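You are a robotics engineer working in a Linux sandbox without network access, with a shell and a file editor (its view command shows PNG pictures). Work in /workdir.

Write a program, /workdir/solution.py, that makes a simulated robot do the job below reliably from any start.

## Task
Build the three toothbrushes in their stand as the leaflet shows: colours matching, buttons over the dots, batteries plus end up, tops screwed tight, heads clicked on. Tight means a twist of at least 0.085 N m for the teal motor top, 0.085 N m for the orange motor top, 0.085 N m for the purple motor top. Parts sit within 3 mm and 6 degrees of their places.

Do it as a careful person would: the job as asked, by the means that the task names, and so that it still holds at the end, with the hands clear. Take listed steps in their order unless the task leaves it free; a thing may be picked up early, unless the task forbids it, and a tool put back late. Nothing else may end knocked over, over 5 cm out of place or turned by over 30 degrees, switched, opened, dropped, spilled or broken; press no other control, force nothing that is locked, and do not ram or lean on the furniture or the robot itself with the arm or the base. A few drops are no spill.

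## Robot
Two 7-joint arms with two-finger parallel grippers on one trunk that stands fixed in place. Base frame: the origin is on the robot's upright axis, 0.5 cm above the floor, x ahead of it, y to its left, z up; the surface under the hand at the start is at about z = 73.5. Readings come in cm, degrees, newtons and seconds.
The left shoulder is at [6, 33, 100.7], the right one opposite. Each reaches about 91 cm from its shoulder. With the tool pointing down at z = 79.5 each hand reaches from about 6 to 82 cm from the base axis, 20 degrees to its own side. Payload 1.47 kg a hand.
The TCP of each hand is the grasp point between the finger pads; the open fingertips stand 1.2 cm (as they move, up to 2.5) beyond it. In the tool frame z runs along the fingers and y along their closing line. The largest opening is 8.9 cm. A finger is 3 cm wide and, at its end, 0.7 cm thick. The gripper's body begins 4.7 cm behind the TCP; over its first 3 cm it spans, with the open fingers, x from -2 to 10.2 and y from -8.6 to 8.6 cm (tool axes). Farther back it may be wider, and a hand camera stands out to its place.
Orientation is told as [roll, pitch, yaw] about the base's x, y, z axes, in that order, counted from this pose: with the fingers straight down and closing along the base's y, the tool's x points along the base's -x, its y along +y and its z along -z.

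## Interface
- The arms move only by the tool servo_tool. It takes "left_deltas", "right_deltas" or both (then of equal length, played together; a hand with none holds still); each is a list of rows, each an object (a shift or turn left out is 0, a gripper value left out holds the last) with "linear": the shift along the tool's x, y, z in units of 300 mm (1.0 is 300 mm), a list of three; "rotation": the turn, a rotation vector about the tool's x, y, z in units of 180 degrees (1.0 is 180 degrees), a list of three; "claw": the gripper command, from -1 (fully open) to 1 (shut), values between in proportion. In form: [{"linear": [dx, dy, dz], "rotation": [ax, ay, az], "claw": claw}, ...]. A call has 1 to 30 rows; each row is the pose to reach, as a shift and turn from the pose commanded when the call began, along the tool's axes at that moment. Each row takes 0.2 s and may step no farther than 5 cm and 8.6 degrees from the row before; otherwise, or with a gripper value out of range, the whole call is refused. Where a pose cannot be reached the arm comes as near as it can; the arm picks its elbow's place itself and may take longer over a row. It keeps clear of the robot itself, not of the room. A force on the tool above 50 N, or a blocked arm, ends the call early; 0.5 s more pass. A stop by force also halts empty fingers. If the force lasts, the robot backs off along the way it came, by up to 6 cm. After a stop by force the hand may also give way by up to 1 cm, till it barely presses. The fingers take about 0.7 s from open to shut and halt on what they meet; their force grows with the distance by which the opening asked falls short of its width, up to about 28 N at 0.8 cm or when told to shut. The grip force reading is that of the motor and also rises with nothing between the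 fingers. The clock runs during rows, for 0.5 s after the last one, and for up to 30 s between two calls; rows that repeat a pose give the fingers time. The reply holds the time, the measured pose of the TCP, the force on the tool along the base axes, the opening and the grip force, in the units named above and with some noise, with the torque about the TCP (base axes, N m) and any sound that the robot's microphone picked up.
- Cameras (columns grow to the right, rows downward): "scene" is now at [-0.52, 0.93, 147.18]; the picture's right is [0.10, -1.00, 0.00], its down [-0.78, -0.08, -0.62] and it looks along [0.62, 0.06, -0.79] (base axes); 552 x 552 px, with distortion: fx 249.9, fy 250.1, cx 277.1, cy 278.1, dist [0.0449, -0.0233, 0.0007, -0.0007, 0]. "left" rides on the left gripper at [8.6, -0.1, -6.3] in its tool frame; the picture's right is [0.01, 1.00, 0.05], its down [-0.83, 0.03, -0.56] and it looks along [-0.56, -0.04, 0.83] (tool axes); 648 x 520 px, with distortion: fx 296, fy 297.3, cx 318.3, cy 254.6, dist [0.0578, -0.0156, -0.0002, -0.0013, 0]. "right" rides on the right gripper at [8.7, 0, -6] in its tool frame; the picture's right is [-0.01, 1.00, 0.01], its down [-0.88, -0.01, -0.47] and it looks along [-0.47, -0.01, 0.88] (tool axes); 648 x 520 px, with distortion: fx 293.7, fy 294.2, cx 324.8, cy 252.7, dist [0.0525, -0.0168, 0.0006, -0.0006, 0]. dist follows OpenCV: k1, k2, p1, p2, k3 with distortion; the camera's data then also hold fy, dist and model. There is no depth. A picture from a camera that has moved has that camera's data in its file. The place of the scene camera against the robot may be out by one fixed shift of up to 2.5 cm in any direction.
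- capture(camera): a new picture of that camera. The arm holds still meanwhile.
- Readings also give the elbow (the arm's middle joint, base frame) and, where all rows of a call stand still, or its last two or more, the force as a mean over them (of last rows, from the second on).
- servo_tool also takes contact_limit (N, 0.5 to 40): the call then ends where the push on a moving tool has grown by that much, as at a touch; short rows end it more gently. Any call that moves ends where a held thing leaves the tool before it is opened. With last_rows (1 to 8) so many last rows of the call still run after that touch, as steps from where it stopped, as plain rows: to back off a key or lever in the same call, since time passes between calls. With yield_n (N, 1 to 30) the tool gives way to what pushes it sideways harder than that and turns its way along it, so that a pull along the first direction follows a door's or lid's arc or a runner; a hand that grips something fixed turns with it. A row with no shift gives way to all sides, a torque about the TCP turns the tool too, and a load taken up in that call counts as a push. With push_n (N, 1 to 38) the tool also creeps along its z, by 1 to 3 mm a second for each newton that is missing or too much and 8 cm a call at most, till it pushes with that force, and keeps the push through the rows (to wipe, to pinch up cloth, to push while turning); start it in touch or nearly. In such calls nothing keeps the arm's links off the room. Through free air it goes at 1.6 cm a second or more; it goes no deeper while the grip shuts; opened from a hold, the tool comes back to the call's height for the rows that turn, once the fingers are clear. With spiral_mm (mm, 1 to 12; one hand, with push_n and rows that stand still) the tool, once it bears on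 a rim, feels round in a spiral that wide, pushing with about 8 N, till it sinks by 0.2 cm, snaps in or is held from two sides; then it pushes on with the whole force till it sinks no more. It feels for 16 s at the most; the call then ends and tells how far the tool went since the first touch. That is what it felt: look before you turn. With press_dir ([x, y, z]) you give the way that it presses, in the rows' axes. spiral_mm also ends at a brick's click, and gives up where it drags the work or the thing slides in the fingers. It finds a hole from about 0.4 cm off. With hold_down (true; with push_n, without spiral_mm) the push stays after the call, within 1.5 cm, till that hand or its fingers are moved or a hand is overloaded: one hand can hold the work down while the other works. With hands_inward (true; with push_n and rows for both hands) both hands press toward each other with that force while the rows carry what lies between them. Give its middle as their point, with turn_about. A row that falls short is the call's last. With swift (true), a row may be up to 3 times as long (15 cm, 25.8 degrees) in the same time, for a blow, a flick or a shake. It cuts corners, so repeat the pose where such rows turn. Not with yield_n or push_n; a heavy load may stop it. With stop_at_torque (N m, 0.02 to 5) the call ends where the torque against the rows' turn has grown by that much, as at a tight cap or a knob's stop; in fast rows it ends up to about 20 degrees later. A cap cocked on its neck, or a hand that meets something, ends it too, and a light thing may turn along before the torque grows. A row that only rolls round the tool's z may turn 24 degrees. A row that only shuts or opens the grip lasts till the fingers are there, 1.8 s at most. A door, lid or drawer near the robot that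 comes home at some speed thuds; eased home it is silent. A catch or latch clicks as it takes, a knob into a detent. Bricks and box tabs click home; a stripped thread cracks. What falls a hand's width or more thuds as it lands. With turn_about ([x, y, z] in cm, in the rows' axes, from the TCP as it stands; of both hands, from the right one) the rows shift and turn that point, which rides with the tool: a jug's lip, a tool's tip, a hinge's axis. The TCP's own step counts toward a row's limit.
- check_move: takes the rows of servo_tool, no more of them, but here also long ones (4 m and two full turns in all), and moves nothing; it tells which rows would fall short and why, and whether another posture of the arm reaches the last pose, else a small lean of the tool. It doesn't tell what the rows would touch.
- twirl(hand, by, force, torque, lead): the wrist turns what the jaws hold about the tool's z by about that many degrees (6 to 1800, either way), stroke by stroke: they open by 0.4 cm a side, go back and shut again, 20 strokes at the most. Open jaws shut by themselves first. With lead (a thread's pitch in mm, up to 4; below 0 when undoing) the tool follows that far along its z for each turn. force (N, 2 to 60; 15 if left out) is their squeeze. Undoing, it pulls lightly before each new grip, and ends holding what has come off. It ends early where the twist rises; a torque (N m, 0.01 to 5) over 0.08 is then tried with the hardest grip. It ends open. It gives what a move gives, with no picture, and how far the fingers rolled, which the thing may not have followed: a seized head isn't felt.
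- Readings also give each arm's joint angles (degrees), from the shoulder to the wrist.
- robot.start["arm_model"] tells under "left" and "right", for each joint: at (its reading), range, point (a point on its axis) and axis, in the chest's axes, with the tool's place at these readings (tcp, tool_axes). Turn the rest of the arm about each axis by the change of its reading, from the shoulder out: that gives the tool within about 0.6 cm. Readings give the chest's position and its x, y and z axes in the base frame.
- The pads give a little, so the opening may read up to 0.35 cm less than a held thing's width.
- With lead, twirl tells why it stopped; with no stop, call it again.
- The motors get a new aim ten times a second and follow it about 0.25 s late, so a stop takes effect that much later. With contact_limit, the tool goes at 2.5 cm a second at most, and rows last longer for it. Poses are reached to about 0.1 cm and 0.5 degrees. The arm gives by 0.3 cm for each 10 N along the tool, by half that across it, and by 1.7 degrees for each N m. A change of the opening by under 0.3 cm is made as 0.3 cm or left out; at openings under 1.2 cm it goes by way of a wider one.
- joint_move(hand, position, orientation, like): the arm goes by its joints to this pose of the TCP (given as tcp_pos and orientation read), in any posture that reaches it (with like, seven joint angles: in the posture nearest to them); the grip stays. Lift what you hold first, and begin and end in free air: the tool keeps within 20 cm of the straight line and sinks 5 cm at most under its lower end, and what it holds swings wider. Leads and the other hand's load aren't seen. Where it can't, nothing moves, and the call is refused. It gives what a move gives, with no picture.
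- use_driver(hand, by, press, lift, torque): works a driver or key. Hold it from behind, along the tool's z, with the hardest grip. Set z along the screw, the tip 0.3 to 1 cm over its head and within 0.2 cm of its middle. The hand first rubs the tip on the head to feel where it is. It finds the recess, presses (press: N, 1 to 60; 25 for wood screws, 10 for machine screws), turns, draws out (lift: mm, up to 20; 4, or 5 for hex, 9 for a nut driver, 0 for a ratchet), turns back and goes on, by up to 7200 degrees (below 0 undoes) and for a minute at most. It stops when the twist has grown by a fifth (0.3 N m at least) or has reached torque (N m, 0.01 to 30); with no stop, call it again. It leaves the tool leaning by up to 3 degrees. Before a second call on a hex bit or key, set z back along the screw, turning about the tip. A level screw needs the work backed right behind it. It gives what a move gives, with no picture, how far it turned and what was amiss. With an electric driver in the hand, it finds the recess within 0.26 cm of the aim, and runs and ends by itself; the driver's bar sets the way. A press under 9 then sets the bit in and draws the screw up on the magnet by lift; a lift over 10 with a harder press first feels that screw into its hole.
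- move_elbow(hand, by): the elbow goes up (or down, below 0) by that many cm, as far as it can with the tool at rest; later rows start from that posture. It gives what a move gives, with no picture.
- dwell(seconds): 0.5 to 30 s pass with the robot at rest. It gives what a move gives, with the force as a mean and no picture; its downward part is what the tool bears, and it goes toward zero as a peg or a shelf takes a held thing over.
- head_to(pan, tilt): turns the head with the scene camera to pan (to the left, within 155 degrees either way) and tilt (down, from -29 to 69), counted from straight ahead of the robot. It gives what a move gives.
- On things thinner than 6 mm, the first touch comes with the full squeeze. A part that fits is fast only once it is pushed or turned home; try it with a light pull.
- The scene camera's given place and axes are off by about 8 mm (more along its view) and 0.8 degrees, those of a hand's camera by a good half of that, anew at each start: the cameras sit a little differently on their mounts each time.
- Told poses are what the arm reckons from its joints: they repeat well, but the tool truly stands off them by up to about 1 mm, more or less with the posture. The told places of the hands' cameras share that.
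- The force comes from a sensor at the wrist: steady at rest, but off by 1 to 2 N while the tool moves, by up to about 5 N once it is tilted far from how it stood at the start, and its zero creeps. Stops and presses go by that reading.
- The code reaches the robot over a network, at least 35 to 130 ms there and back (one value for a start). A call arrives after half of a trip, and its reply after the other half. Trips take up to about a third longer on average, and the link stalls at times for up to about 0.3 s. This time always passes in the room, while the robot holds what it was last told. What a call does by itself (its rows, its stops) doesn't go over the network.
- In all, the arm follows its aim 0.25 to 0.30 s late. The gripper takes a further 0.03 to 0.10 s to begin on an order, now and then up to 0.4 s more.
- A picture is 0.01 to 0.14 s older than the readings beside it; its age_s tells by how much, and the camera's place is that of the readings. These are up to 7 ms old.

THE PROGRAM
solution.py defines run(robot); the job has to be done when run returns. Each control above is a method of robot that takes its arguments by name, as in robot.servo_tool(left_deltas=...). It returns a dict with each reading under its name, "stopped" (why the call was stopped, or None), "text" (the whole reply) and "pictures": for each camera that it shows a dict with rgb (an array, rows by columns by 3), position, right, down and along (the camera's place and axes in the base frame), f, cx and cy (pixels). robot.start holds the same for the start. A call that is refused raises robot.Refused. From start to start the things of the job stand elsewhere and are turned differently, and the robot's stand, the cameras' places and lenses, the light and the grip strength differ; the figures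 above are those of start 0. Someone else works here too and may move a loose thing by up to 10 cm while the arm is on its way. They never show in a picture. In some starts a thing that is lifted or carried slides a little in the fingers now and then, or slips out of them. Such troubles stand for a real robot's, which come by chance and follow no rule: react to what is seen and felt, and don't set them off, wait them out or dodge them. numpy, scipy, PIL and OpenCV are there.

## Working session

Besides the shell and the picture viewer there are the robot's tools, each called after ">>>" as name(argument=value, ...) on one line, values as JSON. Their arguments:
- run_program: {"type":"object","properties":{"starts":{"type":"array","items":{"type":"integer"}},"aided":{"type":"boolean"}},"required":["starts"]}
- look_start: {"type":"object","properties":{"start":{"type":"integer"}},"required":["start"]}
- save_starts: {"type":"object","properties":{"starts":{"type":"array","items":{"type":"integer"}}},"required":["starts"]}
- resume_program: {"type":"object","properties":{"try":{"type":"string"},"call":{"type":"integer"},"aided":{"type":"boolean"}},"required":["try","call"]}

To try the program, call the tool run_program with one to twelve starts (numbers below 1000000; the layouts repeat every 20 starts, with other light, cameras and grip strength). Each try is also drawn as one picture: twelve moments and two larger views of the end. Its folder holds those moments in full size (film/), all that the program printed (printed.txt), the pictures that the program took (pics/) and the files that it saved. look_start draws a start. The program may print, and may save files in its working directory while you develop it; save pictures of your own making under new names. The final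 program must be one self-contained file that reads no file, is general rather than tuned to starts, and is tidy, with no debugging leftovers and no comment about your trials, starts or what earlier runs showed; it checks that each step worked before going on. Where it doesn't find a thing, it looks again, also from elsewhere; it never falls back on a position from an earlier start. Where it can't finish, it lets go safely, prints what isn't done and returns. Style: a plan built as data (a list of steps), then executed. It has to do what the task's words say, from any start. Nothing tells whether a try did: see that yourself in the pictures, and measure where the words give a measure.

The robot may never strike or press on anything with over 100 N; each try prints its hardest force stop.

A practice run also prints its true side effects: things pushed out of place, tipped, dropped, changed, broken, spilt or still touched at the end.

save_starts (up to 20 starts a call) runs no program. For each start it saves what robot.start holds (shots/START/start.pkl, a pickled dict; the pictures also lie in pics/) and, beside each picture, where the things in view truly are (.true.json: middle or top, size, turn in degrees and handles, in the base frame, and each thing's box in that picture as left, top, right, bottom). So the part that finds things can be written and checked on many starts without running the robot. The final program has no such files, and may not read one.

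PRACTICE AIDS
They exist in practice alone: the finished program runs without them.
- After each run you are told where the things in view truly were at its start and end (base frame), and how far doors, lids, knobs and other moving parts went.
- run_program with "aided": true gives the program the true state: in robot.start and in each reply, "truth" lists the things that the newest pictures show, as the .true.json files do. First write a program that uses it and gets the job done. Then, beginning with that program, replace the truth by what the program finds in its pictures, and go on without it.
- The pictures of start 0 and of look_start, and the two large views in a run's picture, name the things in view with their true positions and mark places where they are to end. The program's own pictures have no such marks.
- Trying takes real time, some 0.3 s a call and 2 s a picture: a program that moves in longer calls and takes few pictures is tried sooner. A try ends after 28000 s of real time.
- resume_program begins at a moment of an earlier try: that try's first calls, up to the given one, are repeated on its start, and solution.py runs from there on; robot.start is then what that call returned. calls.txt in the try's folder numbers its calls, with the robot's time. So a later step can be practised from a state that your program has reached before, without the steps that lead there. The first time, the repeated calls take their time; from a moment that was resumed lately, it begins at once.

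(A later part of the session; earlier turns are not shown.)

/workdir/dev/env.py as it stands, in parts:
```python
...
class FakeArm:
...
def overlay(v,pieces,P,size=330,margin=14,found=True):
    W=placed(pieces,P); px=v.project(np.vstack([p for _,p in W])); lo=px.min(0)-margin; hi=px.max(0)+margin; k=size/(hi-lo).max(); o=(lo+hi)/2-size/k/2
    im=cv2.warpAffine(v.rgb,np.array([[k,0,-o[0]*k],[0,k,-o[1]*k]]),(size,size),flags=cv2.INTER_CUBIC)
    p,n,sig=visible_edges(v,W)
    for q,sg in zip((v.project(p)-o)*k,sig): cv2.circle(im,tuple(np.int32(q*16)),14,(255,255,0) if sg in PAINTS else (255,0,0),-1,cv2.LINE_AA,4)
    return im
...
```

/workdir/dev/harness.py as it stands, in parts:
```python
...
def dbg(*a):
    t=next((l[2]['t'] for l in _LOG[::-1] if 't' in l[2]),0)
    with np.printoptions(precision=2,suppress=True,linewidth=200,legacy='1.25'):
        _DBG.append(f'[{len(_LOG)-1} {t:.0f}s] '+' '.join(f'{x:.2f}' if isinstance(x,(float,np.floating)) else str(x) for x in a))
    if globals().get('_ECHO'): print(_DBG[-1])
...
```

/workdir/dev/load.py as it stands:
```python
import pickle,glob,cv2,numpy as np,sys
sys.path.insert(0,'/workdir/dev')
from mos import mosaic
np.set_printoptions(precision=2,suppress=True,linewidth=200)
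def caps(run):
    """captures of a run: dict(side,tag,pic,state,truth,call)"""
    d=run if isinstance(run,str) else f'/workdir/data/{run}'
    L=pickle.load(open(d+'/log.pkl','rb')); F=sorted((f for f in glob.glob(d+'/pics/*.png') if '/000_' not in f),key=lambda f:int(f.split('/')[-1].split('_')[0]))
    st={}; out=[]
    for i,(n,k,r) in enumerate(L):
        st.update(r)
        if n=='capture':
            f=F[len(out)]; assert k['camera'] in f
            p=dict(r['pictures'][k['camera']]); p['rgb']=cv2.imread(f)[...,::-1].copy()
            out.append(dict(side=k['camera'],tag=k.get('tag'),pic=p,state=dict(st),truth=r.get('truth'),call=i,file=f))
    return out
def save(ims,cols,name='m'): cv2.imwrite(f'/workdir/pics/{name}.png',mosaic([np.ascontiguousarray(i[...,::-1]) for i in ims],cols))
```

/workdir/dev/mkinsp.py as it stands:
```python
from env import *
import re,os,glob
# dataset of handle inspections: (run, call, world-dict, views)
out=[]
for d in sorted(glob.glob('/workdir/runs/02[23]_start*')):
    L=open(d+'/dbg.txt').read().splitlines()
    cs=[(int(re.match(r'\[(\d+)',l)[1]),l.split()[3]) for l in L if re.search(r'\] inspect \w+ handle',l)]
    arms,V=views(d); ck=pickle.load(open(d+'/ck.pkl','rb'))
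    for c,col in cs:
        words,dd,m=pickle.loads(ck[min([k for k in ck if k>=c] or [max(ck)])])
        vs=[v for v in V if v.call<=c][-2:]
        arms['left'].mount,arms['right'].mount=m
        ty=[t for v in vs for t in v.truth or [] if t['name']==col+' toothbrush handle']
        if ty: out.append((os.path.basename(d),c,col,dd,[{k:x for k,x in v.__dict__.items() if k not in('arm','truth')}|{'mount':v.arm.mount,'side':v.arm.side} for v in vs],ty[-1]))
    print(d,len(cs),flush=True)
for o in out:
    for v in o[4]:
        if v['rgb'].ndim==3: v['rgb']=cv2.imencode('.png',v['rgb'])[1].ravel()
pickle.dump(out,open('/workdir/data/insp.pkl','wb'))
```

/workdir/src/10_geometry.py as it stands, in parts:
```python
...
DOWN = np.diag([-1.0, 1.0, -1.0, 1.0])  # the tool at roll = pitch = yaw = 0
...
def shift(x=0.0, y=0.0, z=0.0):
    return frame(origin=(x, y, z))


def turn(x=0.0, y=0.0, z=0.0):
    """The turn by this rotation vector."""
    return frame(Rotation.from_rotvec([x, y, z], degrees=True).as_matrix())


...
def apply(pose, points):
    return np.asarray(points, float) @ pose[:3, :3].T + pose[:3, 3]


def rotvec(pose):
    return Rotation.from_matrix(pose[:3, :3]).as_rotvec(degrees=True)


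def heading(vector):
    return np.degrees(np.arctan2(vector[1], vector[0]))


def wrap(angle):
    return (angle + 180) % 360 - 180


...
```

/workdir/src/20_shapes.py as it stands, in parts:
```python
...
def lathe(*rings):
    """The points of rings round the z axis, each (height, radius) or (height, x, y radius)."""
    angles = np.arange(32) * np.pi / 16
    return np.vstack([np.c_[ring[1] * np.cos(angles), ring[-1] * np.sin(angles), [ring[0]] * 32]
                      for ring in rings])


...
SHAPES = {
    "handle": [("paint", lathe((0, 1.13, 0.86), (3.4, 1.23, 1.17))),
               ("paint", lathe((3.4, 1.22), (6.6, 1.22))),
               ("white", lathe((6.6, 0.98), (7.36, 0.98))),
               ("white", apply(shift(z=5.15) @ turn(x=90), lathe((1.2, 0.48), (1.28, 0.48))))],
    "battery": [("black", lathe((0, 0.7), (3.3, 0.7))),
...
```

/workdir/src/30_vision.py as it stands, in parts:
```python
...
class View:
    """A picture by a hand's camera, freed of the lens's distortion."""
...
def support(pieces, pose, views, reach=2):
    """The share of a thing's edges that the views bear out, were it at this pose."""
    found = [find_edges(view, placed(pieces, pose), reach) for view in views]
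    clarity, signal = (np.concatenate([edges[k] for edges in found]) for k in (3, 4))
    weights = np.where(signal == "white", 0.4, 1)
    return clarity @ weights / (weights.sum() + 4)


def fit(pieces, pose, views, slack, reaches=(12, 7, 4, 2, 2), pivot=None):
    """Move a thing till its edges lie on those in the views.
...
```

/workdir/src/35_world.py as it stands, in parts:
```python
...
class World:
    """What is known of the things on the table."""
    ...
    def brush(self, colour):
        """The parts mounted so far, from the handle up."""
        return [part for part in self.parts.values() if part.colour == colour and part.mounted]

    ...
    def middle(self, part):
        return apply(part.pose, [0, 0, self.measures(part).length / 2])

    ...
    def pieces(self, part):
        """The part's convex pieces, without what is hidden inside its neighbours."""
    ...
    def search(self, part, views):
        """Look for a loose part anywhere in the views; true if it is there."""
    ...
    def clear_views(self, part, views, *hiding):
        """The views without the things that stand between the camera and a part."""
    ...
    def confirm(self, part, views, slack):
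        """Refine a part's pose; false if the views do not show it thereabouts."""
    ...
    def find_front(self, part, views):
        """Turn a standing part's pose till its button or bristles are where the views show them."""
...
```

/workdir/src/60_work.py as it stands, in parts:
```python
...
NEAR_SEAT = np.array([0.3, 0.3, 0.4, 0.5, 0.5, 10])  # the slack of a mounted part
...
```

```bash
cd /workdir && time ./py mkinsp.py 2>&1 | tail -20; cat > dev/insp.py <<'E'
from env import *
def load():
    D=[]
    for run,c,col,dd,vs,t in pickle.load(open('/workdir/data/insp.pkl','rb')):
        w=World(); P=dd.pop('parts'); w.__dict__.update(dd)
        for k,p in w.parts.items(): p.__dict__.update(P[k])
        V=[]
        for d in vs:
            v=View.__new__(View); v.__dict__.update(d); v.rgb=cv2.imdecode(v.rgb,1); v.arm=FakeArm(d['side']); v.arm.mount=d['mount']; V.append(v)
        yield run,c,w,w.parts['handle',col],V,t
E
./py - <<'E'
from insp import *
n=0
R=[]
for run,c,w,p,V,t in load():
    seat=w.seat(p); az=[heading((apply(inv(seat),v.place)*[1,-1,1])[[1,0]]) for v in V]
    true=wrap(t['yaw']-heading(seat[:,0]))
    p.pose=seat; w.confirm(p,V,NEAR_SEAT); a=rotvec(inv(seat)@p.pose)[2]; z=(p.pose-seat)[2,3]
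    w.find_front(p,V); b=rotvec(inv(seat)@p.pose)[2]
    R.append((a-true,b-true))
    if abs(b-true)>2.2: print(run,c,p.colour,np.round(az),'true %.1f confirm %.1f front %.1f z %.2f'%(true,a,b,z),len(w.brush(p.colour)))
R=np.array(R); print(len(R),R.std(0),abs(R).max(0))
E
```

```text
/workdir/runs/022_start10 0
/workdir/runs/022_start14 0
/workdir/runs/022_start19 0
/workdir/runs/022_start7 0
/workdir/runs/023_start0 0
/workdir/runs/023_start1 0
/workdir/runs/023_start11 0
/workdir/runs/023_start14 0
/workdir/runs/023_start19 0
/workdir/runs/023_start2 0
/workdir/runs/023_start3 0
/workdir/runs/023_start4 0
/workdir/runs/023_start5 0
/workdir/runs/023_start6 0
/workdir/runs/023_start8 0
/workdir/runs/023_start9 0
real	0m36.802s
user	0m37.329s
sys	0m4.059s
Traceback (most recent call last):
  File "<stdin>", line 11, in <module>
ValueError: zero-size array to reduction operation maximum which has no identity
```

```bash
cd /workdir && sed -i "s/inspect \\\\w+ handle/inspect \\\\w+ brush.s handle/" dev/mkinsp.py && ./py mkinsp.py 2>&1 | tail -20 | tr '\n' ' '; cat > dev/t1.py <<'E'
from insp import *
n=0
R=[]
for run,c,w,p,V,t in load():
    seat=w.seat(p); az=[heading((apply(inv(seat),v.place)*[1,-1,1])[[1,0]]) for v in V]
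    true=wrap(t['yaw']-heading(seat[:,0]))
    p.pose=seat; w.confirm(p,V,NEAR_SEAT); a=rotvec(inv(seat)@p.pose)[2]; z=(p.pose-seat)[2,3]
    w.find_front(p,V); b=rotvec(inv(seat)@p.pose)[2]
    R.append((a-true,b-true))
    if abs(b-true)>2.2: print(run,c,p.colour,np.round(az),'true %.1f confirm %.1f front %.1f z %.2f'%(true,a,b,z),len(w.brush(p.colour)))
R=np.array(R); print(len(R),R.std(0),abs(R).max(0))
E
./py t1.py
```

```text
/workdir/runs/022_start10 14 /workdir/runs/022_start14 5 /workdir/runs/022_start19 3 /workdir/runs/022_start7 12 /workdir/runs/023_start0 22 /workdir/runs/023_start1 22 /workdir/runs/023_start11 10 /workdir/runs/023_start14 10 /workdir/runs/023_start19 10 /workdir/runs/023_start2 9 /workdir/runs/023_start3 13 /workdir/runs/023_start4 12 /workdir/runs/023_start5 16 /workdir/runs/023_start6 10 /workdir/runs/023_start8 9 /workdir/runs/023_start9 9 022_start14 416 teal [-32.  27.] true -1.7 confirm -4.0 front -4.0 z 0.03 3
023_start0 799 purple [-29.  32.] true -0.3 confirm -3.1 front -3.2 z -0.12 4
023_start0 817 purple [-29.  32.] true 2.7 confirm 4.0 front 7.0 z -0.11 4
023_start0 835 purple [-29.  32.] true -5.3 confirm -8.1 front -9.6 z -0.09 4
023_start0 853 purple [-29.  32.] true 6.7 confirm 6.7 front 9.5 z -0.08 4
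023_start0 884 purple [-29.  31.] true -4.3 confirm -5.6 front -8.5 z -0.08 4
023_start0 920 purple [-29.  32.] true -5.3 confirm -7.0 front -9.0 z -0.06 4
023_start0 938 purple [-29.  32.] true 4.7 confirm 5.9 front 8.0 z -0.16 4
023_start0 969 purple [-29.  32.] true -3.3 confirm -5.3 front -7.4 z -0.06 4
023_start0 987 purple [-29.  32.] true 5.7 confirm 6.3 front 8.0 z -0.07 4
023_start0 1005 purple [-29.  32.] true -4.3 confirm -5.9 front -8.0 z -0.11 4
023_start0 1023 purple [-29.  32.] true 5.7 confirm 5.9 front 9.0 z -0.11 4
023_start0 1052 purple [-29.  32.] true -5.3 confirm -6.3 front -8.0 z -0.16 4
023_start0 1070 purple [-29.  32.] true 2.7 confirm 5.1 front 7.7 z -0.11 4
023_start0 1088 purple [-29.  32.] true -5.3 confirm -6.5 front -9.7 z -0.11 4
023_start0 1106 purple [-29.  32.] true 5.7 confirm 5.4 front 8.0 z -0.07 4
023_start1 375 teal [-31.  29.] true 0.1 confirm -2.9 front -3.1 z -0.08 3
023_start1 837 teal [-31.  29.] true 1.2 confirm -2.1 front -2.3 z -0.12 4
023_start1 871 teal [-31.  30.] true -1.8 confirm -3.6 front -4.4 z -0.19 4
023_start1 916 teal [-31.  29.] true -0.8 confirm -3.1 front -3.6 z -0.21 4
023_start1 939 orange [-31.  29.] true 1.2 confirm 1.9 front -1.7 z -0.22 4
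023_start1 945 purple [-31.  30.] true 0.1 confirm -3.7 front -3.1 z -0.05 4
023_start1 979 purple [-31.  30.] true 0.1 confirm -2.7 front -3.8 z -0.07 4
023_start1 1024 purple [-31.  30.] true 1.1 confirm -1.7 front -2.8 z -0.06 4
023_start1 1058 purple [-31.  30.] true 1.1 confirm -0.9 front -1.2 z -0.04 4
023_start14 872 orange [-32.  28.] true -1.7 confirm -0.6 front 3.1 z -0.10 4
023_start3 796 orange [-31.  28.] true 0.5 confirm 2.5 front 3.9 z -0.10 4
023_start3 814 orange [-31.  28.] true -2.5 confirm 0.8 front 1.1 z -0.17 4
023_start3 850 orange [-32.  29.] true -2.5 confirm 1.2 front 1.4 z -0.16 4
023_start5 774 purple [-33.  28.] true -0.9 confirm -0.8 front 2.4 z -0.10 4
023_start5 808 purple [-33.  27.] true 1.1 confirm 2.4 front 4.5 z -0.07 4
186 [1.12 1.6 ] [3.81 5.02]
```

```bash
cd /workdir && cat > dev/t2.py <<'E'
from insp import *
import env
D=list(load())[::2]
def ev(h,r0,r1,rx,rz=None):
    SHAPES['handle'][3]=("white", apply(shift(z=h) @ turn(x=90), lathe((r0, rx,rz or rx), (r1, rx,rz or rx))))
    R=[]
    for run,c,w,p,V,t in D:
        seat=w.seat(p); true=wrap(t['yaw']-heading(seat[:,0]))
        r=[]
        cv=w.clear_views(p,V)
        for y0 in(-8,8):
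            P=fit(w.pieces(p),seat@turn(z=true+y0),cv,NEAR_SEAT); r.append(rotvec(inv(seat)@P)[2]-true)
        R.append(r+[support(w.pieces(p),P,cv,1),(P-seat)[2,3]])
    R=np.array(R); print((h,r0,r1,rx,rz),'mean',R.mean(0).round(3).tolist(),'std',R.std(0),'max',abs(R).max(0)[:2],flush=True)
ev(5.15,1.2,1.28,.48)
ev(5.15,1.2,1.34,.48)
ev(5.15,1.2,1.40,.48)
ev(5.15,1.26,1.34,.48)
ev(5.15,1.2,1.34,.44)
ev(5.15,1.2,1.34,.52)
ev(5.25,1.2,1.34,.48)
ev(5.05,1.2,1.34,.48)
E
time ./py t2.py
```

```text
(5.15, 1.2, 1.28, 0.48, None) mean [-1.398, 0.765, 0.641, -0.037] std [1.69 1.4  0.1  0.07] max [6.67 6.96]
(5.15, 1.2, 1.34, 0.48, None) mean [-1.281, 0.682, 0.635, -0.027] std [1.45 1.09 0.1  0.08] max [5.61 4.71]
(5.15, 1.2, 1.4, 0.48, None) mean [-1.368, 0.879, 0.614, -0.03] std [1.53 1.26 0.1  0.09] max [5.81 6.06]
(5.15, 1.26, 1.34, 0.48, None) mean [-2.111, 0.954, 0.62, -0.008] std [2.21 1.98 0.09 0.1 ] max [7.77 7.67]
(5.15, 1.2, 1.34, 0.44, None) mean [-2.061, 1.161, 0.627, -0.033] std [1.98 1.72 0.1  0.08] max [7.42 7.2 ]
(5.15, 1.2, 1.34, 0.52, None) mean [-1.133, 0.898, 0.618, -0.035] std [1.39 1.1  0.1  0.08] max [7.32 6.13]
(5.25, 1.2, 1.34, 0.48, None) mean [-1.214, 0.651, 0.64, -0.08] std [1.19 0.88 0.09 0.07] max [4.58 3.16]
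(5.05, 1.2, 1.34, 0.48, None) mean [-1.835, 1.112, 0.609, 0.018] std [2.3  1.54 0.08 0.11] max [7.69 6.41]
real	0m23.788s
user	0m21.946s
sys	0m1.737s
```

```bash
cd /workdir && cat > dev/t2.py <<'E'
from insp import *
import env
D=list(load())[::2]
def ev(h,r0,r1,rx,rz=None,reaches=(12,7,4,2,2)):
    SHAPES['handle'][3]=("white", apply(shift(z=h) @ turn(x=90), lathe((r0, rx,rz or rx), (r1, rx,rz or rx))))
    R=[]
    for run,c,w,p,V,t in D:
        seat=w.seat(p); true=wrap(t['yaw']-heading(seat[:,0]))
        r=[]
        cv=w.clear_views(p,V)
        for y0 in(-8,8):
            P=fit(w.pieces(p),seat@turn(z=true+y0),cv,NEAR_SEAT,reaches); r.append(rotvec(inv(seat)@P)[2]-true)
        R.append(r+[support(w.pieces(p),P,cv,1),(P-seat)[2,3]])
    R=np.array(R); print((h,r0,r1,rx,rz),reaches,'mean',R.mean(0).round(3).tolist(),'std',R.std(0),'max',abs(R).max(0)[:2],flush=True)
ev(5.2,1.1,1.34,.48)
ev(5.2,1.1,1.34,.45)
ev(5.2,1.1,1.30,.5)
ev(5.2,1.15,1.32,.48)
ev(5.2,1.15,1.32,.48,.55)
ev(5.25,1.15,1.32,.48)
ev(5.3,1.15,1.32,.48)
ev(5.35,1.15,1.32,.48)
ev(5.25,1.15,1.32,.48,None,(12,7,7,4,4,3))
ev(5.25,1.15,1.32,.48,None,(6,4,2,2))
ev(5.25,1.15,1.32,.48,None,(6,6,4,4,4))
E
time ./py t2.py; ./py - <<'E'
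from insp import *
D=list(load())
ims=[]
SHAPES['handle'][3]=("white", apply(shift(z=5.25) @ turn(x=90), lathe((1.15,.48), (1.32,.48))))
for run,c,w,p,V,t in [D[i] for i in (0,40,62,70,100,130)]:
    seat=w.seat(p); true=wrap(t['yaw']-heading(seat[:,0])); cv=w.clear_views(p,V)
    P=fit(w.pieces(p),seat@turn(z=true),cv,NEAR_SEAT*[1,1,1,1,1,0])
    print(run,c,[ (round(norm(v.place-w.middle(p))),round(np.degrees(np.arccos((v.place-w.middle(p))[2]/norm(v.place-w.middle(p)))))) for v in V])
    ims+=[overlay(v,w.pieces(p),P,margin=6) for v in cv]
save(ims,4)
E
```

```text
(5.2, 1.1, 1.34, 0.48, None) (12, 7, 4, 2, 2) mean [-0.913, 0.907, 0.617, -0.101] std [1.22 0.96 0.1  0.09] max [3.87 3.43]
(5.2, 1.1, 1.34, 0.45, None) (12, 7, 4, 2, 2) mean [-1.085, 0.783, 0.626, -0.093] std [1.21 0.92 0.09 0.08] max [4.27 3.17]
(5.2, 1.1, 1.3, 0.5, None) (12, 7, 4, 2, 2) mean [-0.915, 1.203, 0.615, -0.107] std [1.29 1.14 0.1  0.08] max [4.07 3.55]
(5.2, 1.15, 1.32, 0.48, None) (12, 7, 4, 2, 2) mean [-1.072, 0.644, 0.639, -0.076] std [1.23 0.88 0.1  0.07] max [4.27 3.48]
(5.2, 1.15, 1.32, 0.48, 0.55) (12, 7, 4, 2, 2) mean [-1.009, 0.87, 0.618, -0.1] std [1.16 0.89 0.1  0.09] max [4.09 3.74]
(5.25, 1.15, 1.32, 0.48, None) (12, 7, 4, 2, 2) mean [-1.015, 0.7, 0.634, -0.103] std [1.17 0.78 0.09 0.07] max [3.99 2.87]
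(5.3, 1.15, 1.32, 0.48, None) (12, 7, 4, 2, 2) mean [-0.982, 0.832, 0.627, -0.133] std [1.11 0.81 0.08 0.08] max [3.76 2.9 ]
(5.35, 1.15, 1.32, 0.48, None) (12, 7, 4, 2, 2) mean [-1.002, 1.098, 0.624, -0.16] std [1.17 1.08 0.08 0.09] max [3.84 3.69]
(5.25, 1.15, 1.32, 0.48, None) (12, 7, 7, 4, 4, 3) mean [-0.769, 0.444, 0.625, -0.121] std [1.13 0.79 0.09 0.06] max [3.76 2.53]
(5.25, 1.15, 1.32, 0.48, None) (6, 4, 2, 2) mean [-1.046, 0.732, 0.635, -0.103] std [1.15 0.76 0.09 0.07] max [4.2  3.02]
(5.25, 1.15, 1.32, 0.48, None) (6, 6, 4, 4, 4) mean [-0.687, 0.403, 0.622, -0.121] std [1.08 0.8  0.08 0.06] max [3.29 2.69]
022_start10 114 [(20, 39), (20, 39)]
023_start0 799 [(29, 40), (29, 39)]
023_start1 562 [(23, 40), (23, 40)]
023_start1 939 [(30, 39), (30, 40)]
023_start19 262 [(15, 38), (20, 39)]
023_start4 203 [(21, 40), (21, 40)]
real	0m31.321s
user	0m29.347s
sys	0m1.717s
```

View /workdir/pics/m.png

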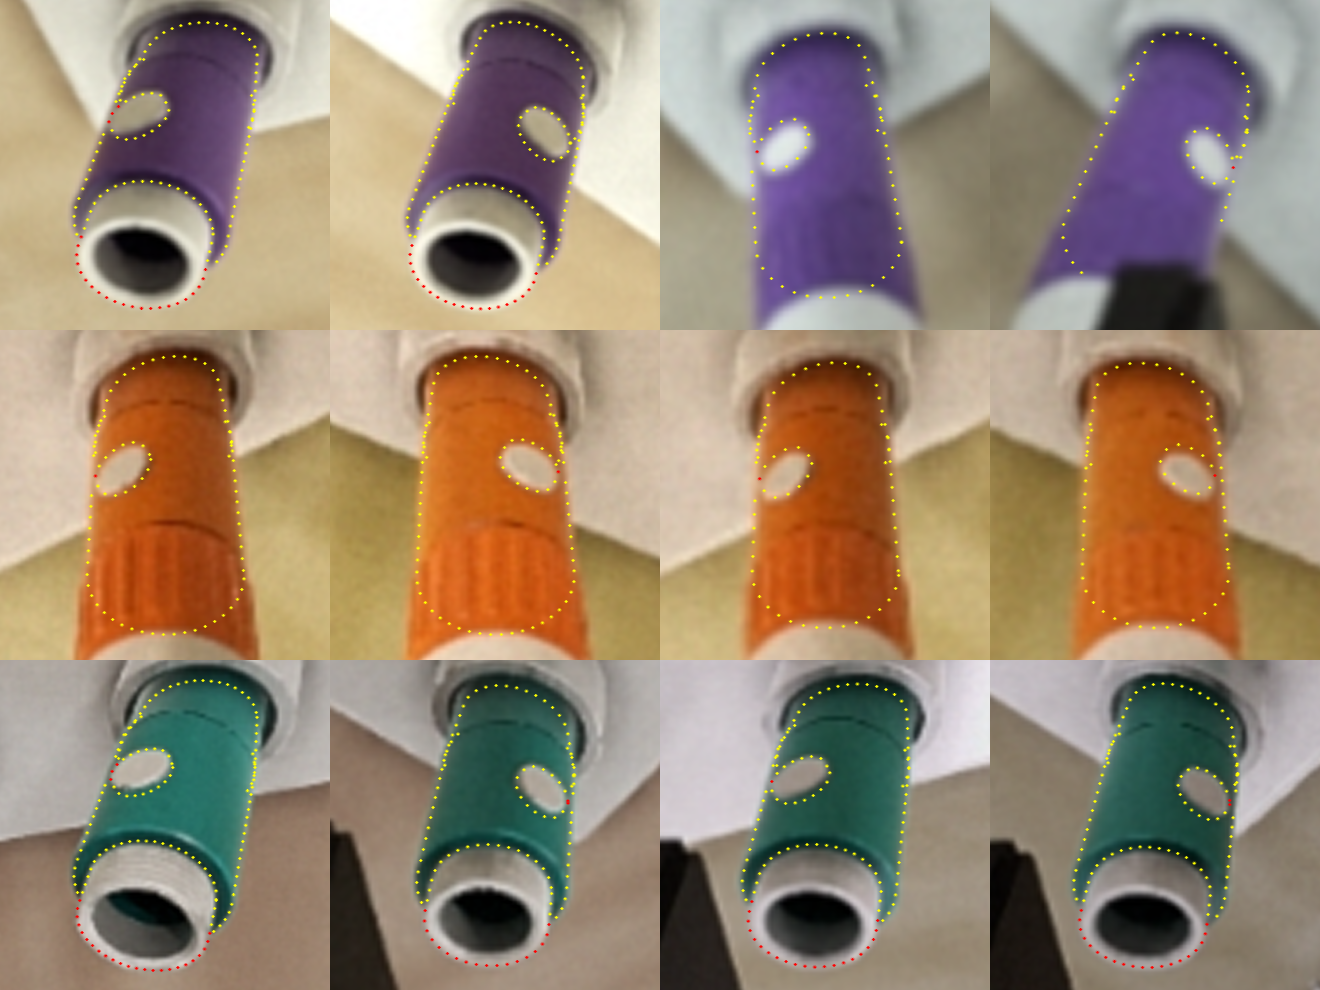

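```bash
cd /workdir && ./py - <<'E'
import re,glob,ast
for d in sorted(glob.glob('/workdir/runs/02[23]_start*')):
    S={}; col=None
    for l in open(d+'/dbg.txt'):
        m=re.search(r'== .*(teal|orange|purple)',l)
        if m: col=m[1]
        m=re.search(r'\] (back|squared|pressed|fingertips) .*?(\[\(.*\)\])?$',l)
        if m:
            y=ast.literal_eval(m[2]) if m[2] else []
            S.setdefault(col,[]).append(m[1][0]+('%+d'%((y[1][0]-y[2][0]+180)%360-180) if len(y)==3 else '?'))
    print(d[-11:],' | '.join(' '.join(v[:8]) for v in S.values()))
E
```

```text
022_start10 b-2 s+1 p? s-1 | b-2 s+1 p? | b-2 s+0 p? f? s+0
022_start14 b-3 s+1
022_start19 
/022_start7 b-2 s+1 p? f? | b-1 p? | b-3 s+1 p? s+1
/023_start0 b+0 p+0 s+3 s-5 s+7 s-4 s+5 s-5 | b+0 p+1 | b+0 p+1
/023_start1 b+0 s+3 s+1 p+1 s+4 s-2 s+4 s-1 | b+1 p+1 | b+1 p+0 s+3 s+0 s+4 s+1 s+4 s+1
023_start11 b+0 s-2 p-1 | b+0 p+1 | b+0 p+0
023_start14 b+0 p+0 | b+1 p+1 s-2 | b+0 p+0
023_start19 b+13 s-1 p-1 | b+1 p+1 | b-1 p-1
/023_start2 b+2 p+1 | b+0 p+0 | b+1 p+1
/023_start3 b+1 p+2 s-1 | b+1 p+0 s-3 s-6 s-3 | b+0 p-1
/023_start4 b+6 s+1 p+1 | b+8 s+1 p+1 | b+7 s+0 p+1
/023_start5 b+4 s+0 p-1 s-5 s+2 s-1 | b+0 p+0 | b+4 s+1 p+1 s-3 s+1
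/023_start6 b+0 p+0 | b+0 p+1 s-1 | b+1 p+1
/023_start8 b+0 p+1 | b+1 p+1 | b+0 p+0
/023_start9 b+0 p+0 | b+1 p+2 | b+0 p+0
```

```bash
cd /workdir && grep -n "screw the purple" runs/023_start19/dbg.txt; awk '/set the purple brush.s top on/,/set the (teal|orange) brush.s top on/' runs/023_start19/dbg.txt | cut -c1-170 | head -60
```

```text
115:[395 680s] == screw the purple brush's top tight cpu 95
[360 618s] == set the purple brush's top on cpu 89
[366 632s] confirm purple brush's top 2 0.96 moved [ 0.04  0.04 -0.  ] [-0.   -0.   -0.12] ERR[0.03 0.01 0.05] tilt 98.3/99
[366 632s] route purple brush's top [(1.6, 'right', 65, True, array([79.18, -3.24]))]
[371 638s] there purple brush's top False 0.94 ERR[0.03 0.01 0.05] tilt 98.3/99
[373 643s] gap purple brush's top 2.55 2.56 27.80 [-0.3, 1.0, -0.2]
[375 644s] gripped ERR[-0.01  0.03  0.06] tilt 98.2/99
[382 655s] hold purple brush's top [0.4  0.4  0.69] [0. 0. 0.] 0.00 before ERR[ 0.01 -0.03 -0.11] tilt 0.2/1 after ERR[ 0.01 -0.03 -0.11] tilt 0.2/1
[382 655s] there purple brush's handle False 0.66 ERR[-0.02 -0.14 -0.12] yaw -0.4 tilt 0.0/0
[384 663s] lowered purple brush's top [ 0.01 -0.    0.23] [-1.5, 1.9, 3.0] ERR[ 0.09 -0.04 -0.11] tilt 0.1/0
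[395 680s] stand 131 0.97 [ 0.01 -0.01] 0.05 ERR[ 0.1  -0.07  0.07] yaw -0.2 scale 1.004
[395 680s] confirm purple brush's top 2 0.68 moved [ 0.06 -0.03  0.16] [-0.03  0.08  0.95] ERR[ 0.05 -0.06 -0.18] tilt 0.1/0
[395 680s] inspect purple brush's top [ 0.05 -0.04  0.16] [ 0.03  0.08 60.95]
[395 680s] == screw the purple brush's top tight cpu 95
[395 680s] stroke right 30 75 1.54
[399 685s] there purple brush's top False 0.40 ERR[-0.01 -0.03 -0.18] tilt 0.0/0
[402 691s] gap purple brush's top 2.53 2.56 27.80 [-0.5, 0.8, 0.0]
[403 694s] STOP servo_tool stopped in row 8 (right hand): the torque grew by the amount asked; the commanded pose is now the measured one
[405 696s] turn 39.15 0.10 [-1.4, -0.4, -0.1] [(-148.0, 84.7, 0), (-2.0, 78.7, 0), (12.0, 75.1, 0)]
[407 698s] turn 41.25 0.10 [-1.1, -0.1, 0.1] [(-150.0, 84.7, 0), (-2.0, 78.7, 0), (12.0, 75.1, 0)]
[409 700s] turn 43.95 0.11 [-1.6, -0.2, 0.0] [(-153.0, 84.7, 0), (-3.0, 78.7, 0), (12.0, 75.1, 0)]
[411 703s] turn 46.65 0.12 [-1.4, -0.5, 0.0] [(-155.0, 84.6, 0), (-3.0, 78.7, 0), (12.0, 75.1, 0)]
[413 705s] turn 48.75 0.12 [-1.5, -0.4, 0.0] [(-157.0, 84.6, 0), (-3.0, 78.7, 0), (12.0, 75.1, 0)]
[415 707s] turn 51.45 0.14 [-1.5, -0.4, 0.0] [(-160.0, 84.6, 0), (-3.0, 78.7, 0), (12.0, 75.1, 0)]
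[417 709s] turn 53.85 0.13 [-1.3, -0.4, 0.1] [(-162.0, 84.6, 0), (-3.0, 78.7, 0), (12.0, 75.1, 0)]
[419 712s] turn 56.60 0.15 [-1.7, -0.5, 0.2] [(-165.0, 84.6, 0), (-3.0, 78.7, 0), (12.0, 75.1, 0)]
[420 718s] back 27.60 0.15 [(-137.0, 84.6, 0), (25.0, 78.7, 0), (12.0, 75.1, 0)]
[422 721s] == turn the button of the purple brush's handle over its dot cpu 95
[431 732s] stand 116 0.97 [ 0.01 -0.01] -0.02 ERR[ 0.11 -0.07  0.07] yaw -0.2 scale 1.004
[431 732s] confirm purple brush's handle 2 0.73 moved [-0.03  0.02  0.07] [-0.01  0.04 12.22] ERR[ 0.08 -0.12 -0.05] yaw -1.1 tilt 0.0/0
[431 732s] front purple brush's handle True ERR[ 0.07 -0.13 -0.05] yaw 0.2 tilt 0.0/0
[431 732s] inspect purple brush's handle [-0.03  0.01 -0.04] [-0.    0.04 13.43]
[436 738s] there purple brush's top False 0.38 ERR[ 0.1  -0.14 -0.24] tilt 0.0/0
[438 743s] gap purple brush's top 2.53 2.56 28.20 [-1.0, 0.0, 0.2]
[439 747s] squared [(-151.0, 84.6, 0), (11.0, 78.7, 0), (12.0, 75.1, 0)]
[450 761s] stand 131 0.97 [-0.01  0.01] 0.02 ERR[ 0.09 -0.06  0.07] yaw -0.2 scale 1.004
[450 761s] confirm purple brush's handle 2 0.64 moved [ 0.04 -0.03  0.06] [ -0.02  -0.04 -12.12] ERR[ 0.03 -0.16  0.01] yaw 2.1 tilt 0.0/0
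[450 761s] front purple brush's handle True ERR[ 0.02 -0.15  0.01] yaw 0.8 tilt 0.0/0
[450 761s] inspect purple brush's handle [ 0.04 -0.03  0.02] [-0.03 -0.03  0.01]
[450 761s] == set the orange brush's top on cpu 99
```

```bash
cd /workdir && grep -E "turn |stroke|back" runs/023_start19/dbg.txt | sed -n 12,40p | cut -c1-150; ./py - <<'E'
from env import *
L=pickle.load(open('/workdir/runs/023_start19/log.pkl','rb'))
for i in range(396,423):
    n,k,r=L[i]; print(i,n,[r.get('right_'+x) for x in('tcp_pos','orientation','wrist_force','ft_torque','joint angles')],r.get('heard'))
E
ls runs/023_start19 runs/023_start19/film
```

```text
[490 832s] stroke right 15 120 0.87
[502 854s] turn 72.27 -0.03 [-0.6, 0.3, -0.2] [(26.0, 84.6, 0), (-1.0, 78.7, 0), (12.0, 75.1, 0)]
[505 859s] turn 105.04 0.02 [-0.4, -0.4, 0.0] [(-7.0, 84.6, 0), (-2.0, 78.7, 0), (12.0, 75.1, 0)]
[508 862s] turn 122.40 0.03 [-0.5, -0.7, 0.2] [(-24.0, 84.6, 0), (-3.0, 78.7, 0), (12.0, 75.1, 0)]
[513 871s] turn 2.37 -0.00 [0.2, 0.5, 0.0] [(-27.0, 84.6, 0), (-3.0, 78.7, 0), (12.0, 75.1, 0)]
[516 880s] turn 94.10 0.01 [-0.6, -0.4, -0.1] [(-118.0, 84.6, 0), (0.0, 78.7, 0), (12.0, 75.1, 0)]
[519 885s] turn 122.45 0.02 [-0.7, -0.2, 0.4] [(-147.0, 84.5, 0), (-3.0, 78.7, 0), (12.0, 75.1, 0)]
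[525 897s] turn 58.55 -0.02 [-0.3, 0.2, 0.0] [(155.0, 84.5, 0), (-2.0, 78.7, 0), (12.0, 75.1, 0)]
[528 904s] turn 122.22 0.03 [-0.7, -0.5, 0.4] [(92.0, 84.5, 0), (-3.0, 78.7, 0), (12.0, 75.1, 0)]
[533 913s] turn 2.40 -0.01 [0.1, 0.9, 0.0] [(90.0, 84.5, 0), (-3.0, 78.7, 0), (12.0, 75.1, 0)]
[536 920s] turn 78.90 -0.02 [-0.7, 0.0, 0.0] [(13.0, 84.4, 0), (-1.0, 78.7, 1), (12.0, 75.1, 0)]
[539 925s] turn 122.47 0.03 [-0.8, -0.3, 0.2] [(-30.0, 84.4, 0), (-3.0, 78.7, 0), (12.0, 75.1, 0)]
[544 934s] turn 2.37 -0.01 [-0.1, 0.9, -0.2] [(-32.0, 84.4, 0), (-3.0, 78.7, 0), (12.0, 75.1, 0)]
[547 939s] turn 59.05 -0.02 [-0.6, -0.1, -0.3] [(-89.0, 84.4, 0), (-2.0, 78.7, 0), (12.0, 75.1, 0)]
[550 942s] turn 63.65 -0.01 [-0.8, 0.3, -0.1] [(-93.0, 84.4, 0), (-3.0, 78.7, 0), (12.0, 75.1, 0)]
[553 945s] turn 67.65 -0.00 [-1.0, 0.3, 0.1] [(-97.0, 84.4, 0), (-3.0, 78.7, 0), (12.0, 75.1, 0)]
[556 949s] turn 71.87 0.01 [-0.6, 0.2, 0.0] [(-102.0, 84.4, 0), (-4.0, 78.7, 0), (12.0, 75.1, 0)]
[559 952s] turn 75.07 0.04 [-0.8, -0.2, 0.0] [(-105.0, 84.4, 0), (-5.0, 78.7, 0), (12.0, 75.1, 0)]
[561 954s] turn 77.50 0.06 [-1.0, -0.1, -0.4] [(-107.0, 84.4, 0), (-7.0, 78.7, 0), (12.0, 75.1, 0)]
[563 956s] turn 79.80 0.09 [-0.7, -0.4, -0.2] [(-110.0, 84.4, 0), (-8.0, 78.7, 0), (12.0, 75.1, 0)]
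[565 958s] turn 82.12 0.08 [-0.9, -0.1, 0.0] [(-112.0, 84.4, 0), (-8.0, 78.7, 0), (12.0, 75.1, 0)]
[567 960s] turn 84.42 0.10 [-0.9, -0.2, 0.0] [(-114.0, 84.4, 0), (-9.0, 78.7, 0), (12.0, 75.1, 0)]
[569 963s] turn 87.15 0.12 [-0.5, -0.5, -0.1] [(-116.0, 84.4, 0), (-10.0, 78.7, 0), (12.0, 75.1, 0)]
[571 965s] turn 89.42 0.11 [-0.8, -0.2, -0.1] [(-117.0, 84.4, 0), (-11.0, 78.7, 0), (12.0, 75.1, 0)]
[573 967s] turn 92.15 0.11 [-0.7, -0.2, 0.1] [(-118.0, 84.4, 0), (-12.0, 78.7, 0), (12.0, 75.1, 0)]
[575 969s] turn 94.48 0.10 [-0.4, -0.3, 0.1] [(-118.0, 84.4, 0), (-13.0, 78.7, 0), (12.0, 75.1, 0)]
[577 972s] turn 96.53 0.14 [-0.5, -0.5, 0.2] [(-119.0, 84.4, 0), (-13.0, 78.7, 0), (12.0, 75.1, 0)]
[578 979s] back 27.23 0.14 [(-92.0, 84.4, 0), (13.0, 78.7, 0), (12.0, 75.1, 0)]
[580 982s] == turn the button of the orange brush's handle over its dot cpu 106
396 servo_tool [[76.66, -6.37, 91.02], [-7.7, 13.2, 171.2], [-0.4, 0.0, 0.0], [-0.01, -0.05, 0.0], [20.5, 53.2, 0.1, 51.5, 0.3, 60.1, 28.3]] None
397 joint_move [[78.8, -3.83, 91.3], [0.0, 30.0, -123.3], [-0.6, 0.4, -0.2], [-0.05, -0.09, -0.05], [16.2, 53.8, 2.8, 54.8, 21.5, 49.6, -50.2]] None
398 dwell [[78.8, -3.82, 91.31], [0.0, 30.0, -123.3], [-0.7, 0.7, -0.2], [-0.09, -0.09, -0.05], [16.2, 53.8, 2.8, 54.8, 21.4, 49.6, -50.2]] None
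399 capture [None, None, None, None, None] None
400 dwell [[78.8, -3.82, 91.3], [0.0, 30.0, -123.3], [-0.7, 0.6, -0.2], [-0.08, -0.1, -0.06], [16.2, 53.8, 2.8, 54.8, 21.4, 49.6, -50.2]] None
401 servo_tool [[78.75, -3.88, 85.11], [0.0, 30.0, -123.3], [-0.4, 0.7, 0.0], [-0.09, -0.06, -0.05], [15.7, 57.3, 4.3, 58.6, 22.4, 42.6, -53.1]] None
402 servo_tool [[78.75, -3.87, 85.12], [0.0, 30.0, -123.3], [-0.5, 0.8, 0.0], [-0.09, -0.07, -0.05], [15.7, 57.3, 4.3, 58.6, 22.4, 42.6, -53.1]] None
403 servo_tool [[78.48, -3.49, 85.12], [-0.5, 29.7, -160.0], [-1.6, 0.4, -0.2], [0.09, -0.1, 0.0], [32.9, 53.4, -15.8, 69.6, 20.3, 29.4, -8.7]] None
404 servo_tool [[78.47, -3.45, 85.12], [-0.5, 29.7, -162.7], [-1.5, -0.4, -0.1], [0.09, -0.15, 0.05], [34.3, 53.8, -17.7, 69.5, 20.0, 29.5, -5.1]] None
405 dwell [[78.47, -3.45, 85.11], [-0.6, 29.7, -162.7], [-1.4, -0.4, -0.1], [0.08, -0.16, 0.03], [34.3, 53.8, -17.6, 69.5, 20.0, 29.5, -5.1]] None
406 servo_tool [[78.48, -3.42, 85.09], [-0.6, 29.7, -164.8], [-1.4, 0.1, 0.2], [0.04, -0.13, 0.02], [35.4, 54.1, -19.1, 69.4, 19.8, 29.6, -2.2]] None
407 dwell [[78.48, -3.42, 85.09], [-0.6, 29.8, -164.8], [-1.1, -0.1, 0.1], [0.04, -0.12, 0.03], [35.4, 54.1, -19.1, 69.4, 19.8, 29.6, -2.2]] None
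408 servo_tool [[78.47, -3.39, 85.09], [-0.6, 29.8, -167.5], [-1.7, -0.2, 0.0], [0.02, -0.17, 0.03], [36.8, 54.5, -21.0, 69.1, 19.4, 30.0, 1.6]] None
409 dwell [[78.46, -3.39, 85.09], [-0.6, 29.8, -167.5], [-1.6, -0.2, 0.0], [0.04, -0.18, 0.04], [36.8, 54.5, -21.0, 69.1, 19.4, 30.0, 1.6]] None
410 servo_tool [[78.44, -3.33, 85.1], [-0.6, 29.8, -170.2], [-1.6, -0.7, 0.0], [0.04, -0.16, 0.05], [38.2, 55.1, -22.9, 68.7, 19.1, 30.5, 5.3]] None
411 dwell [[78.44, -3.33, 85.1], [-0.6, 29.8, -170.2], [-1.4, -0.5, 0.0], [0.04, -0.17, 0.05], [38.1, 55.1, -22.8, 68.7, 19.1, 30.5, 5.3]] None
412 servo_tool [[78.44, -3.31, 85.1], [-0.6, 29.8, -172.3], [-1.5, -0.4, 0.2], [0.08, -0.18, 0.06], [39.1, 55.6, -24.3, 68.3, 18.9, 31.0, 8.2]] None
413 dwell [[78.44, -3.31, 85.1], [-0.6, 29.8, -172.3], [-1.5, -0.4, 0.0], [0.05, -0.19, 0.05], [39.1, 55.6, -24.2, 68.3, 18.8, 31.0, 8.2]] None
414 servo_tool [[78.42, -3.28, 85.1], [-0.6, 29.8, -175.0], [-1.8, -0.4, 0.0], [0.07, -0.19, 0.06], [40.4, 56.2, -26.1, 67.7, 18.5, 31.8, 11.9]] None
415 dwell [[78.43, -3.28, 85.1], [-0.6, 29.8, -175.0], [-1.5, -0.4, 0.0], [0.07, -0.19, 0.07], [40.4, 56.2, -26.1, 67.7, 18.5, 31.8, 11.9]] None
416 servo_tool [[78.41, -3.24, 85.1], [-0.4, 29.8, -177.3], [-1.2, -0.7, 0.1], [0.05, -0.15, 0.07], [41.4, 57.0, -27.7, 66.8, 18.1, 32.9, 15.3]] None
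417 dwell [[78.41, -3.25, 85.1], [-0.5, 29.8, -177.3], [-1.3, -0.4, 0.1], [0.07, -0.16, 0.06], [41.4, 57.0, -27.7, 66.8, 18.1, 32.9, 15.3]] None
418 servo_tool [[78.4, -3.22, 85.1], [-0.6, 29.8, 179.9], [-1.9, -0.4, 0.4], [0.09, -0.18, 0.08], [42.4, 57.8, -29.4, 65.9, 17.8, 34.0, 19.0]] None
419 dwell [[78.4, -3.22, 85.1], [-0.6, 29.8, 179.9], [-1.7, -0.5, 0.2], [0.08, -0.18, 0.08], [42.4, 57.8, -29.3, 65.9, 17.8, 34.0, 19.0]] None
420 servo_tool [[78.53, -3.53, 85.11], [-0.4, 29.6, -152.4], [-1.0, 0.0, -0.1], [-0.04, -0.12, -0.04], [28.1, 53.0, -9.8, 69.0, 19.9, 30.1, -18.2]] None
421 servo_tool [[78.54, -3.53, 85.12], [-0.4, 29.6, -152.4], [-0.8, 0.2, -0.1], [-0.03, -0.11, -0.03], [28.2, 53.0, -9.8, 69.0, 19.9, 30.1, -18.2]] None
422 servo_tool [[78.48, -3.55, 90.61], [-0.4, 29.5, -152.3], [-1.4, -0.1, -0.1], [0.0, -0.17, -0.03], [28.5, 48.8, -10.9, 67.2, 18.3, 36.1, -16.4]] None
runs/023_start19:
calls.txt
ck.pkl
dbg.txt
film
film.png
log.pkl
pics
printed.txt
solution.py

runs/023_start19/film:
00_0s.png
01_36s.png
02_89s.png
03_167s.png
04_235s.png
05_367s.png
06_511s.png
07_781s.png
08_917s.png
09_1073s.png
10_1325s.png
11_1494s.png
```

```bash
cd /workdir && ./py - <<'E'
from env import *
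import glob
def skew(v): return np.array([[0,-v[2],v[1]],[v[2],0,-v[0]],[-v[1],v[0],0]])
for d in sorted(glob.glob('/workdir/runs/023_start*')):
    L=pickle.load(open(d+'/log.pkl','rb'))
    for h in('left','right'):
        F=[];T=[];J=[]
        for i,(n,k,r) in enumerate(L[:-1]):
            if n=='dwell' and L[i+1][0]=='capture' and L[i+1][1]['camera']==h:
                R=Rotation.from_euler('xyz',r[h+'_orientation'],degrees=True).as_matrix()@DOWN[:3,:3]
                F.append(R.T@r[h+'_wrist_force']);T.append(R.T@r[h+'_ft_torque']);J.append(r[h+'_joint angles'])
        F,T=np.array(F),np.array(T)
        A=np.vstack([-skew(f) for f in F]); x=np.linalg.lstsq(A,T.ravel(),rcond=None)[0]
        res=(T.ravel()-A@x).reshape(-1,3)
        with np.printoptions(precision=3): print(d[-8:],h,len(F),'r cm',x*100,'Fstd',F.std(0),'Tstd',T.std(0),'res',res.std(0),abs(res).max(0))
E
```

```text
3_start0 left 68 r cm [ -0.45    0.484 -13.927] Fstd [0.31  0.394 0.3  ] Tstd [0.057 0.044 0.012] res [0.013 0.011 0.011] [0.03  0.03  0.041]
3_start0 right 115 r cm [  0.048   0.099 -14.916] Fstd [0.353 0.397 0.242] Tstd [0.062 0.053 0.008] res [0.014 0.012 0.008] [0.06  0.069 0.038]
3_start1 left 137 r cm [ -0.297  -0.356 -13.434] Fstd [0.352 0.338 0.234] Tstd [0.047 0.049 0.007] res [0.011 0.013 0.007] [0.036 0.058 0.022]
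3_start1 right 44 r cm [  0.517   0.618 -12.39 ] Fstd [0.43  0.482 0.261] Tstd [0.062 0.054 0.012] res [0.011 0.011 0.012] [0.03  0.033 0.028]
_start11 left 59 r cm [  0.056   1.374 -14.262] Fstd [0.282 0.459 0.348] Tstd [0.071 0.037 0.008] res [0.011 0.013 0.008] [0.025 0.044 0.023]
_start11 right 75 r cm [  0.091   0.513 -15.074] Fstd [0.505 0.759 0.465] Tstd [0.12  0.076 0.006] res [0.02  0.017 0.007] [0.048 0.043 0.019]
_start14 left 32 r cm [ -0.094   0.293 -14.887] Fstd [0.565 0.735 0.343] Tstd [0.111 0.084 0.006] res [0.011 0.013 0.006] [0.036 0.058 0.02 ]
_start14 right 116 r cm [  0.309  -0.211 -15.424] Fstd [0.222 0.299 0.193] Tstd [0.048 0.035 0.007] res [0.009 0.011 0.007] [0.025 0.047 0.042]
_start19 left 36 r cm [  1.203   0.052 -13.48 ] Fstd [0.194 0.159 0.177] Tstd [0.023 0.028 0.01 ] res [0.008 0.01  0.01 ] [0.022 0.028 0.026]
_start19 right 110 r cm [ -0.138  -0.14  -15.234] Fstd [0.627 0.625 0.42 ] Tstd [0.096 0.096 0.008] res [0.009 0.012 0.008] [0.028 0.052 0.022]
3_start2 left 51 r cm [  0.166  -0.498 -13.942] Fstd [0.443 0.369 0.231] Tstd [0.053 0.063 0.008] res [0.012 0.011 0.008] [0.029 0.032 0.02 ]
3_start2 right 100 r cm [  0.153  -0.005 -15.343] Fstd [0.379 0.622 0.274] Tstd [0.097 0.058 0.01 ] res [0.012 0.015 0.009] [0.032 0.082 0.03 ]
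3_start3 left 66 r cm [ -0.025   0.151 -14.122] Fstd [0.342 0.326 0.38 ] Tstd [0.047 0.049 0.008] res [0.011 0.009 0.008] [0.027 0.027 0.021]
3_start3 right 79 r cm [  0.335   0.267 -14.54 ] Fstd [0.592 0.783 0.538] Tstd [0.115 0.087 0.01 ] res [0.014 0.014 0.009] [0.034 0.055 0.034]
3_start4 left 56 r cm [  2.089   0.207 -12.898] Fstd [0.69  0.47  0.711] Tstd [0.073 0.086 0.008] res [0.018 0.031 0.01 ] [0.081 0.205 0.028]
3_start4 right 105 r cm [  0.488  -0.361 -14.327] Fstd [0.425 0.312 0.321] Tstd [0.043 0.067 0.014] res [0.015 0.02  0.014] [0.036 0.09  0.052]
3_start5 left 52 r cm [  1.218   0.098 -14.63 ] Fstd [0.427 0.314 0.407] Tstd [0.045 0.065 0.014] res [0.01  0.011 0.015] [0.023 0.04  0.049]
3_start5 right 95 r cm [  0.495  -0.645 -15.29 ] Fstd [0.627 0.574 0.344] Tstd [0.095 0.097 0.016] res [0.025 0.028 0.017] [0.143 0.151 0.058]
3_start6 left 77 r cm [  0.076   0.117 -14.819] Fstd [0.62  0.806 0.459] Tstd [0.119 0.096 0.008] res [0.014 0.018 0.009] [0.038 0.045 0.03 ]
3_start6 right 73 r cm [  0.715   0.903 -14.144] Fstd [0.554 0.355 0.46 ] Tstd [0.057 0.078 0.013] res [0.019 0.017 0.012] [0.078 0.044 0.055]
3_start8 left 29 r cm [ -0.168   1.097 -13.496] Fstd [0.358 0.318 0.271] Tstd [0.044 0.05  0.01 ] res [0.011 0.013 0.01 ] [0.024 0.03  0.021]
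3_start8 right 102 r cm [ -0.115   0.766 -14.661] Fstd [0.248 0.29  0.365] Tstd [0.044 0.042 0.008] res [0.014 0.017 0.008] [0.039 0.06  0.03 ]
3_start9 left 43 r cm [ -0.062   0.289 -12.871] Fstd [0.366 0.483 0.296] Tstd [0.062 0.05  0.008] res [0.012 0.015 0.008] [0.035 0.068 0.02 ]
3_start9 right 88 r cm [  0.417   0.002 -15.773] Fstd [0.274 0.284 0.248] Tstd [0.048 0.043 0.01 ] res [0.012 0.014 0.01 ] [0.042 0.062 0.065]
```

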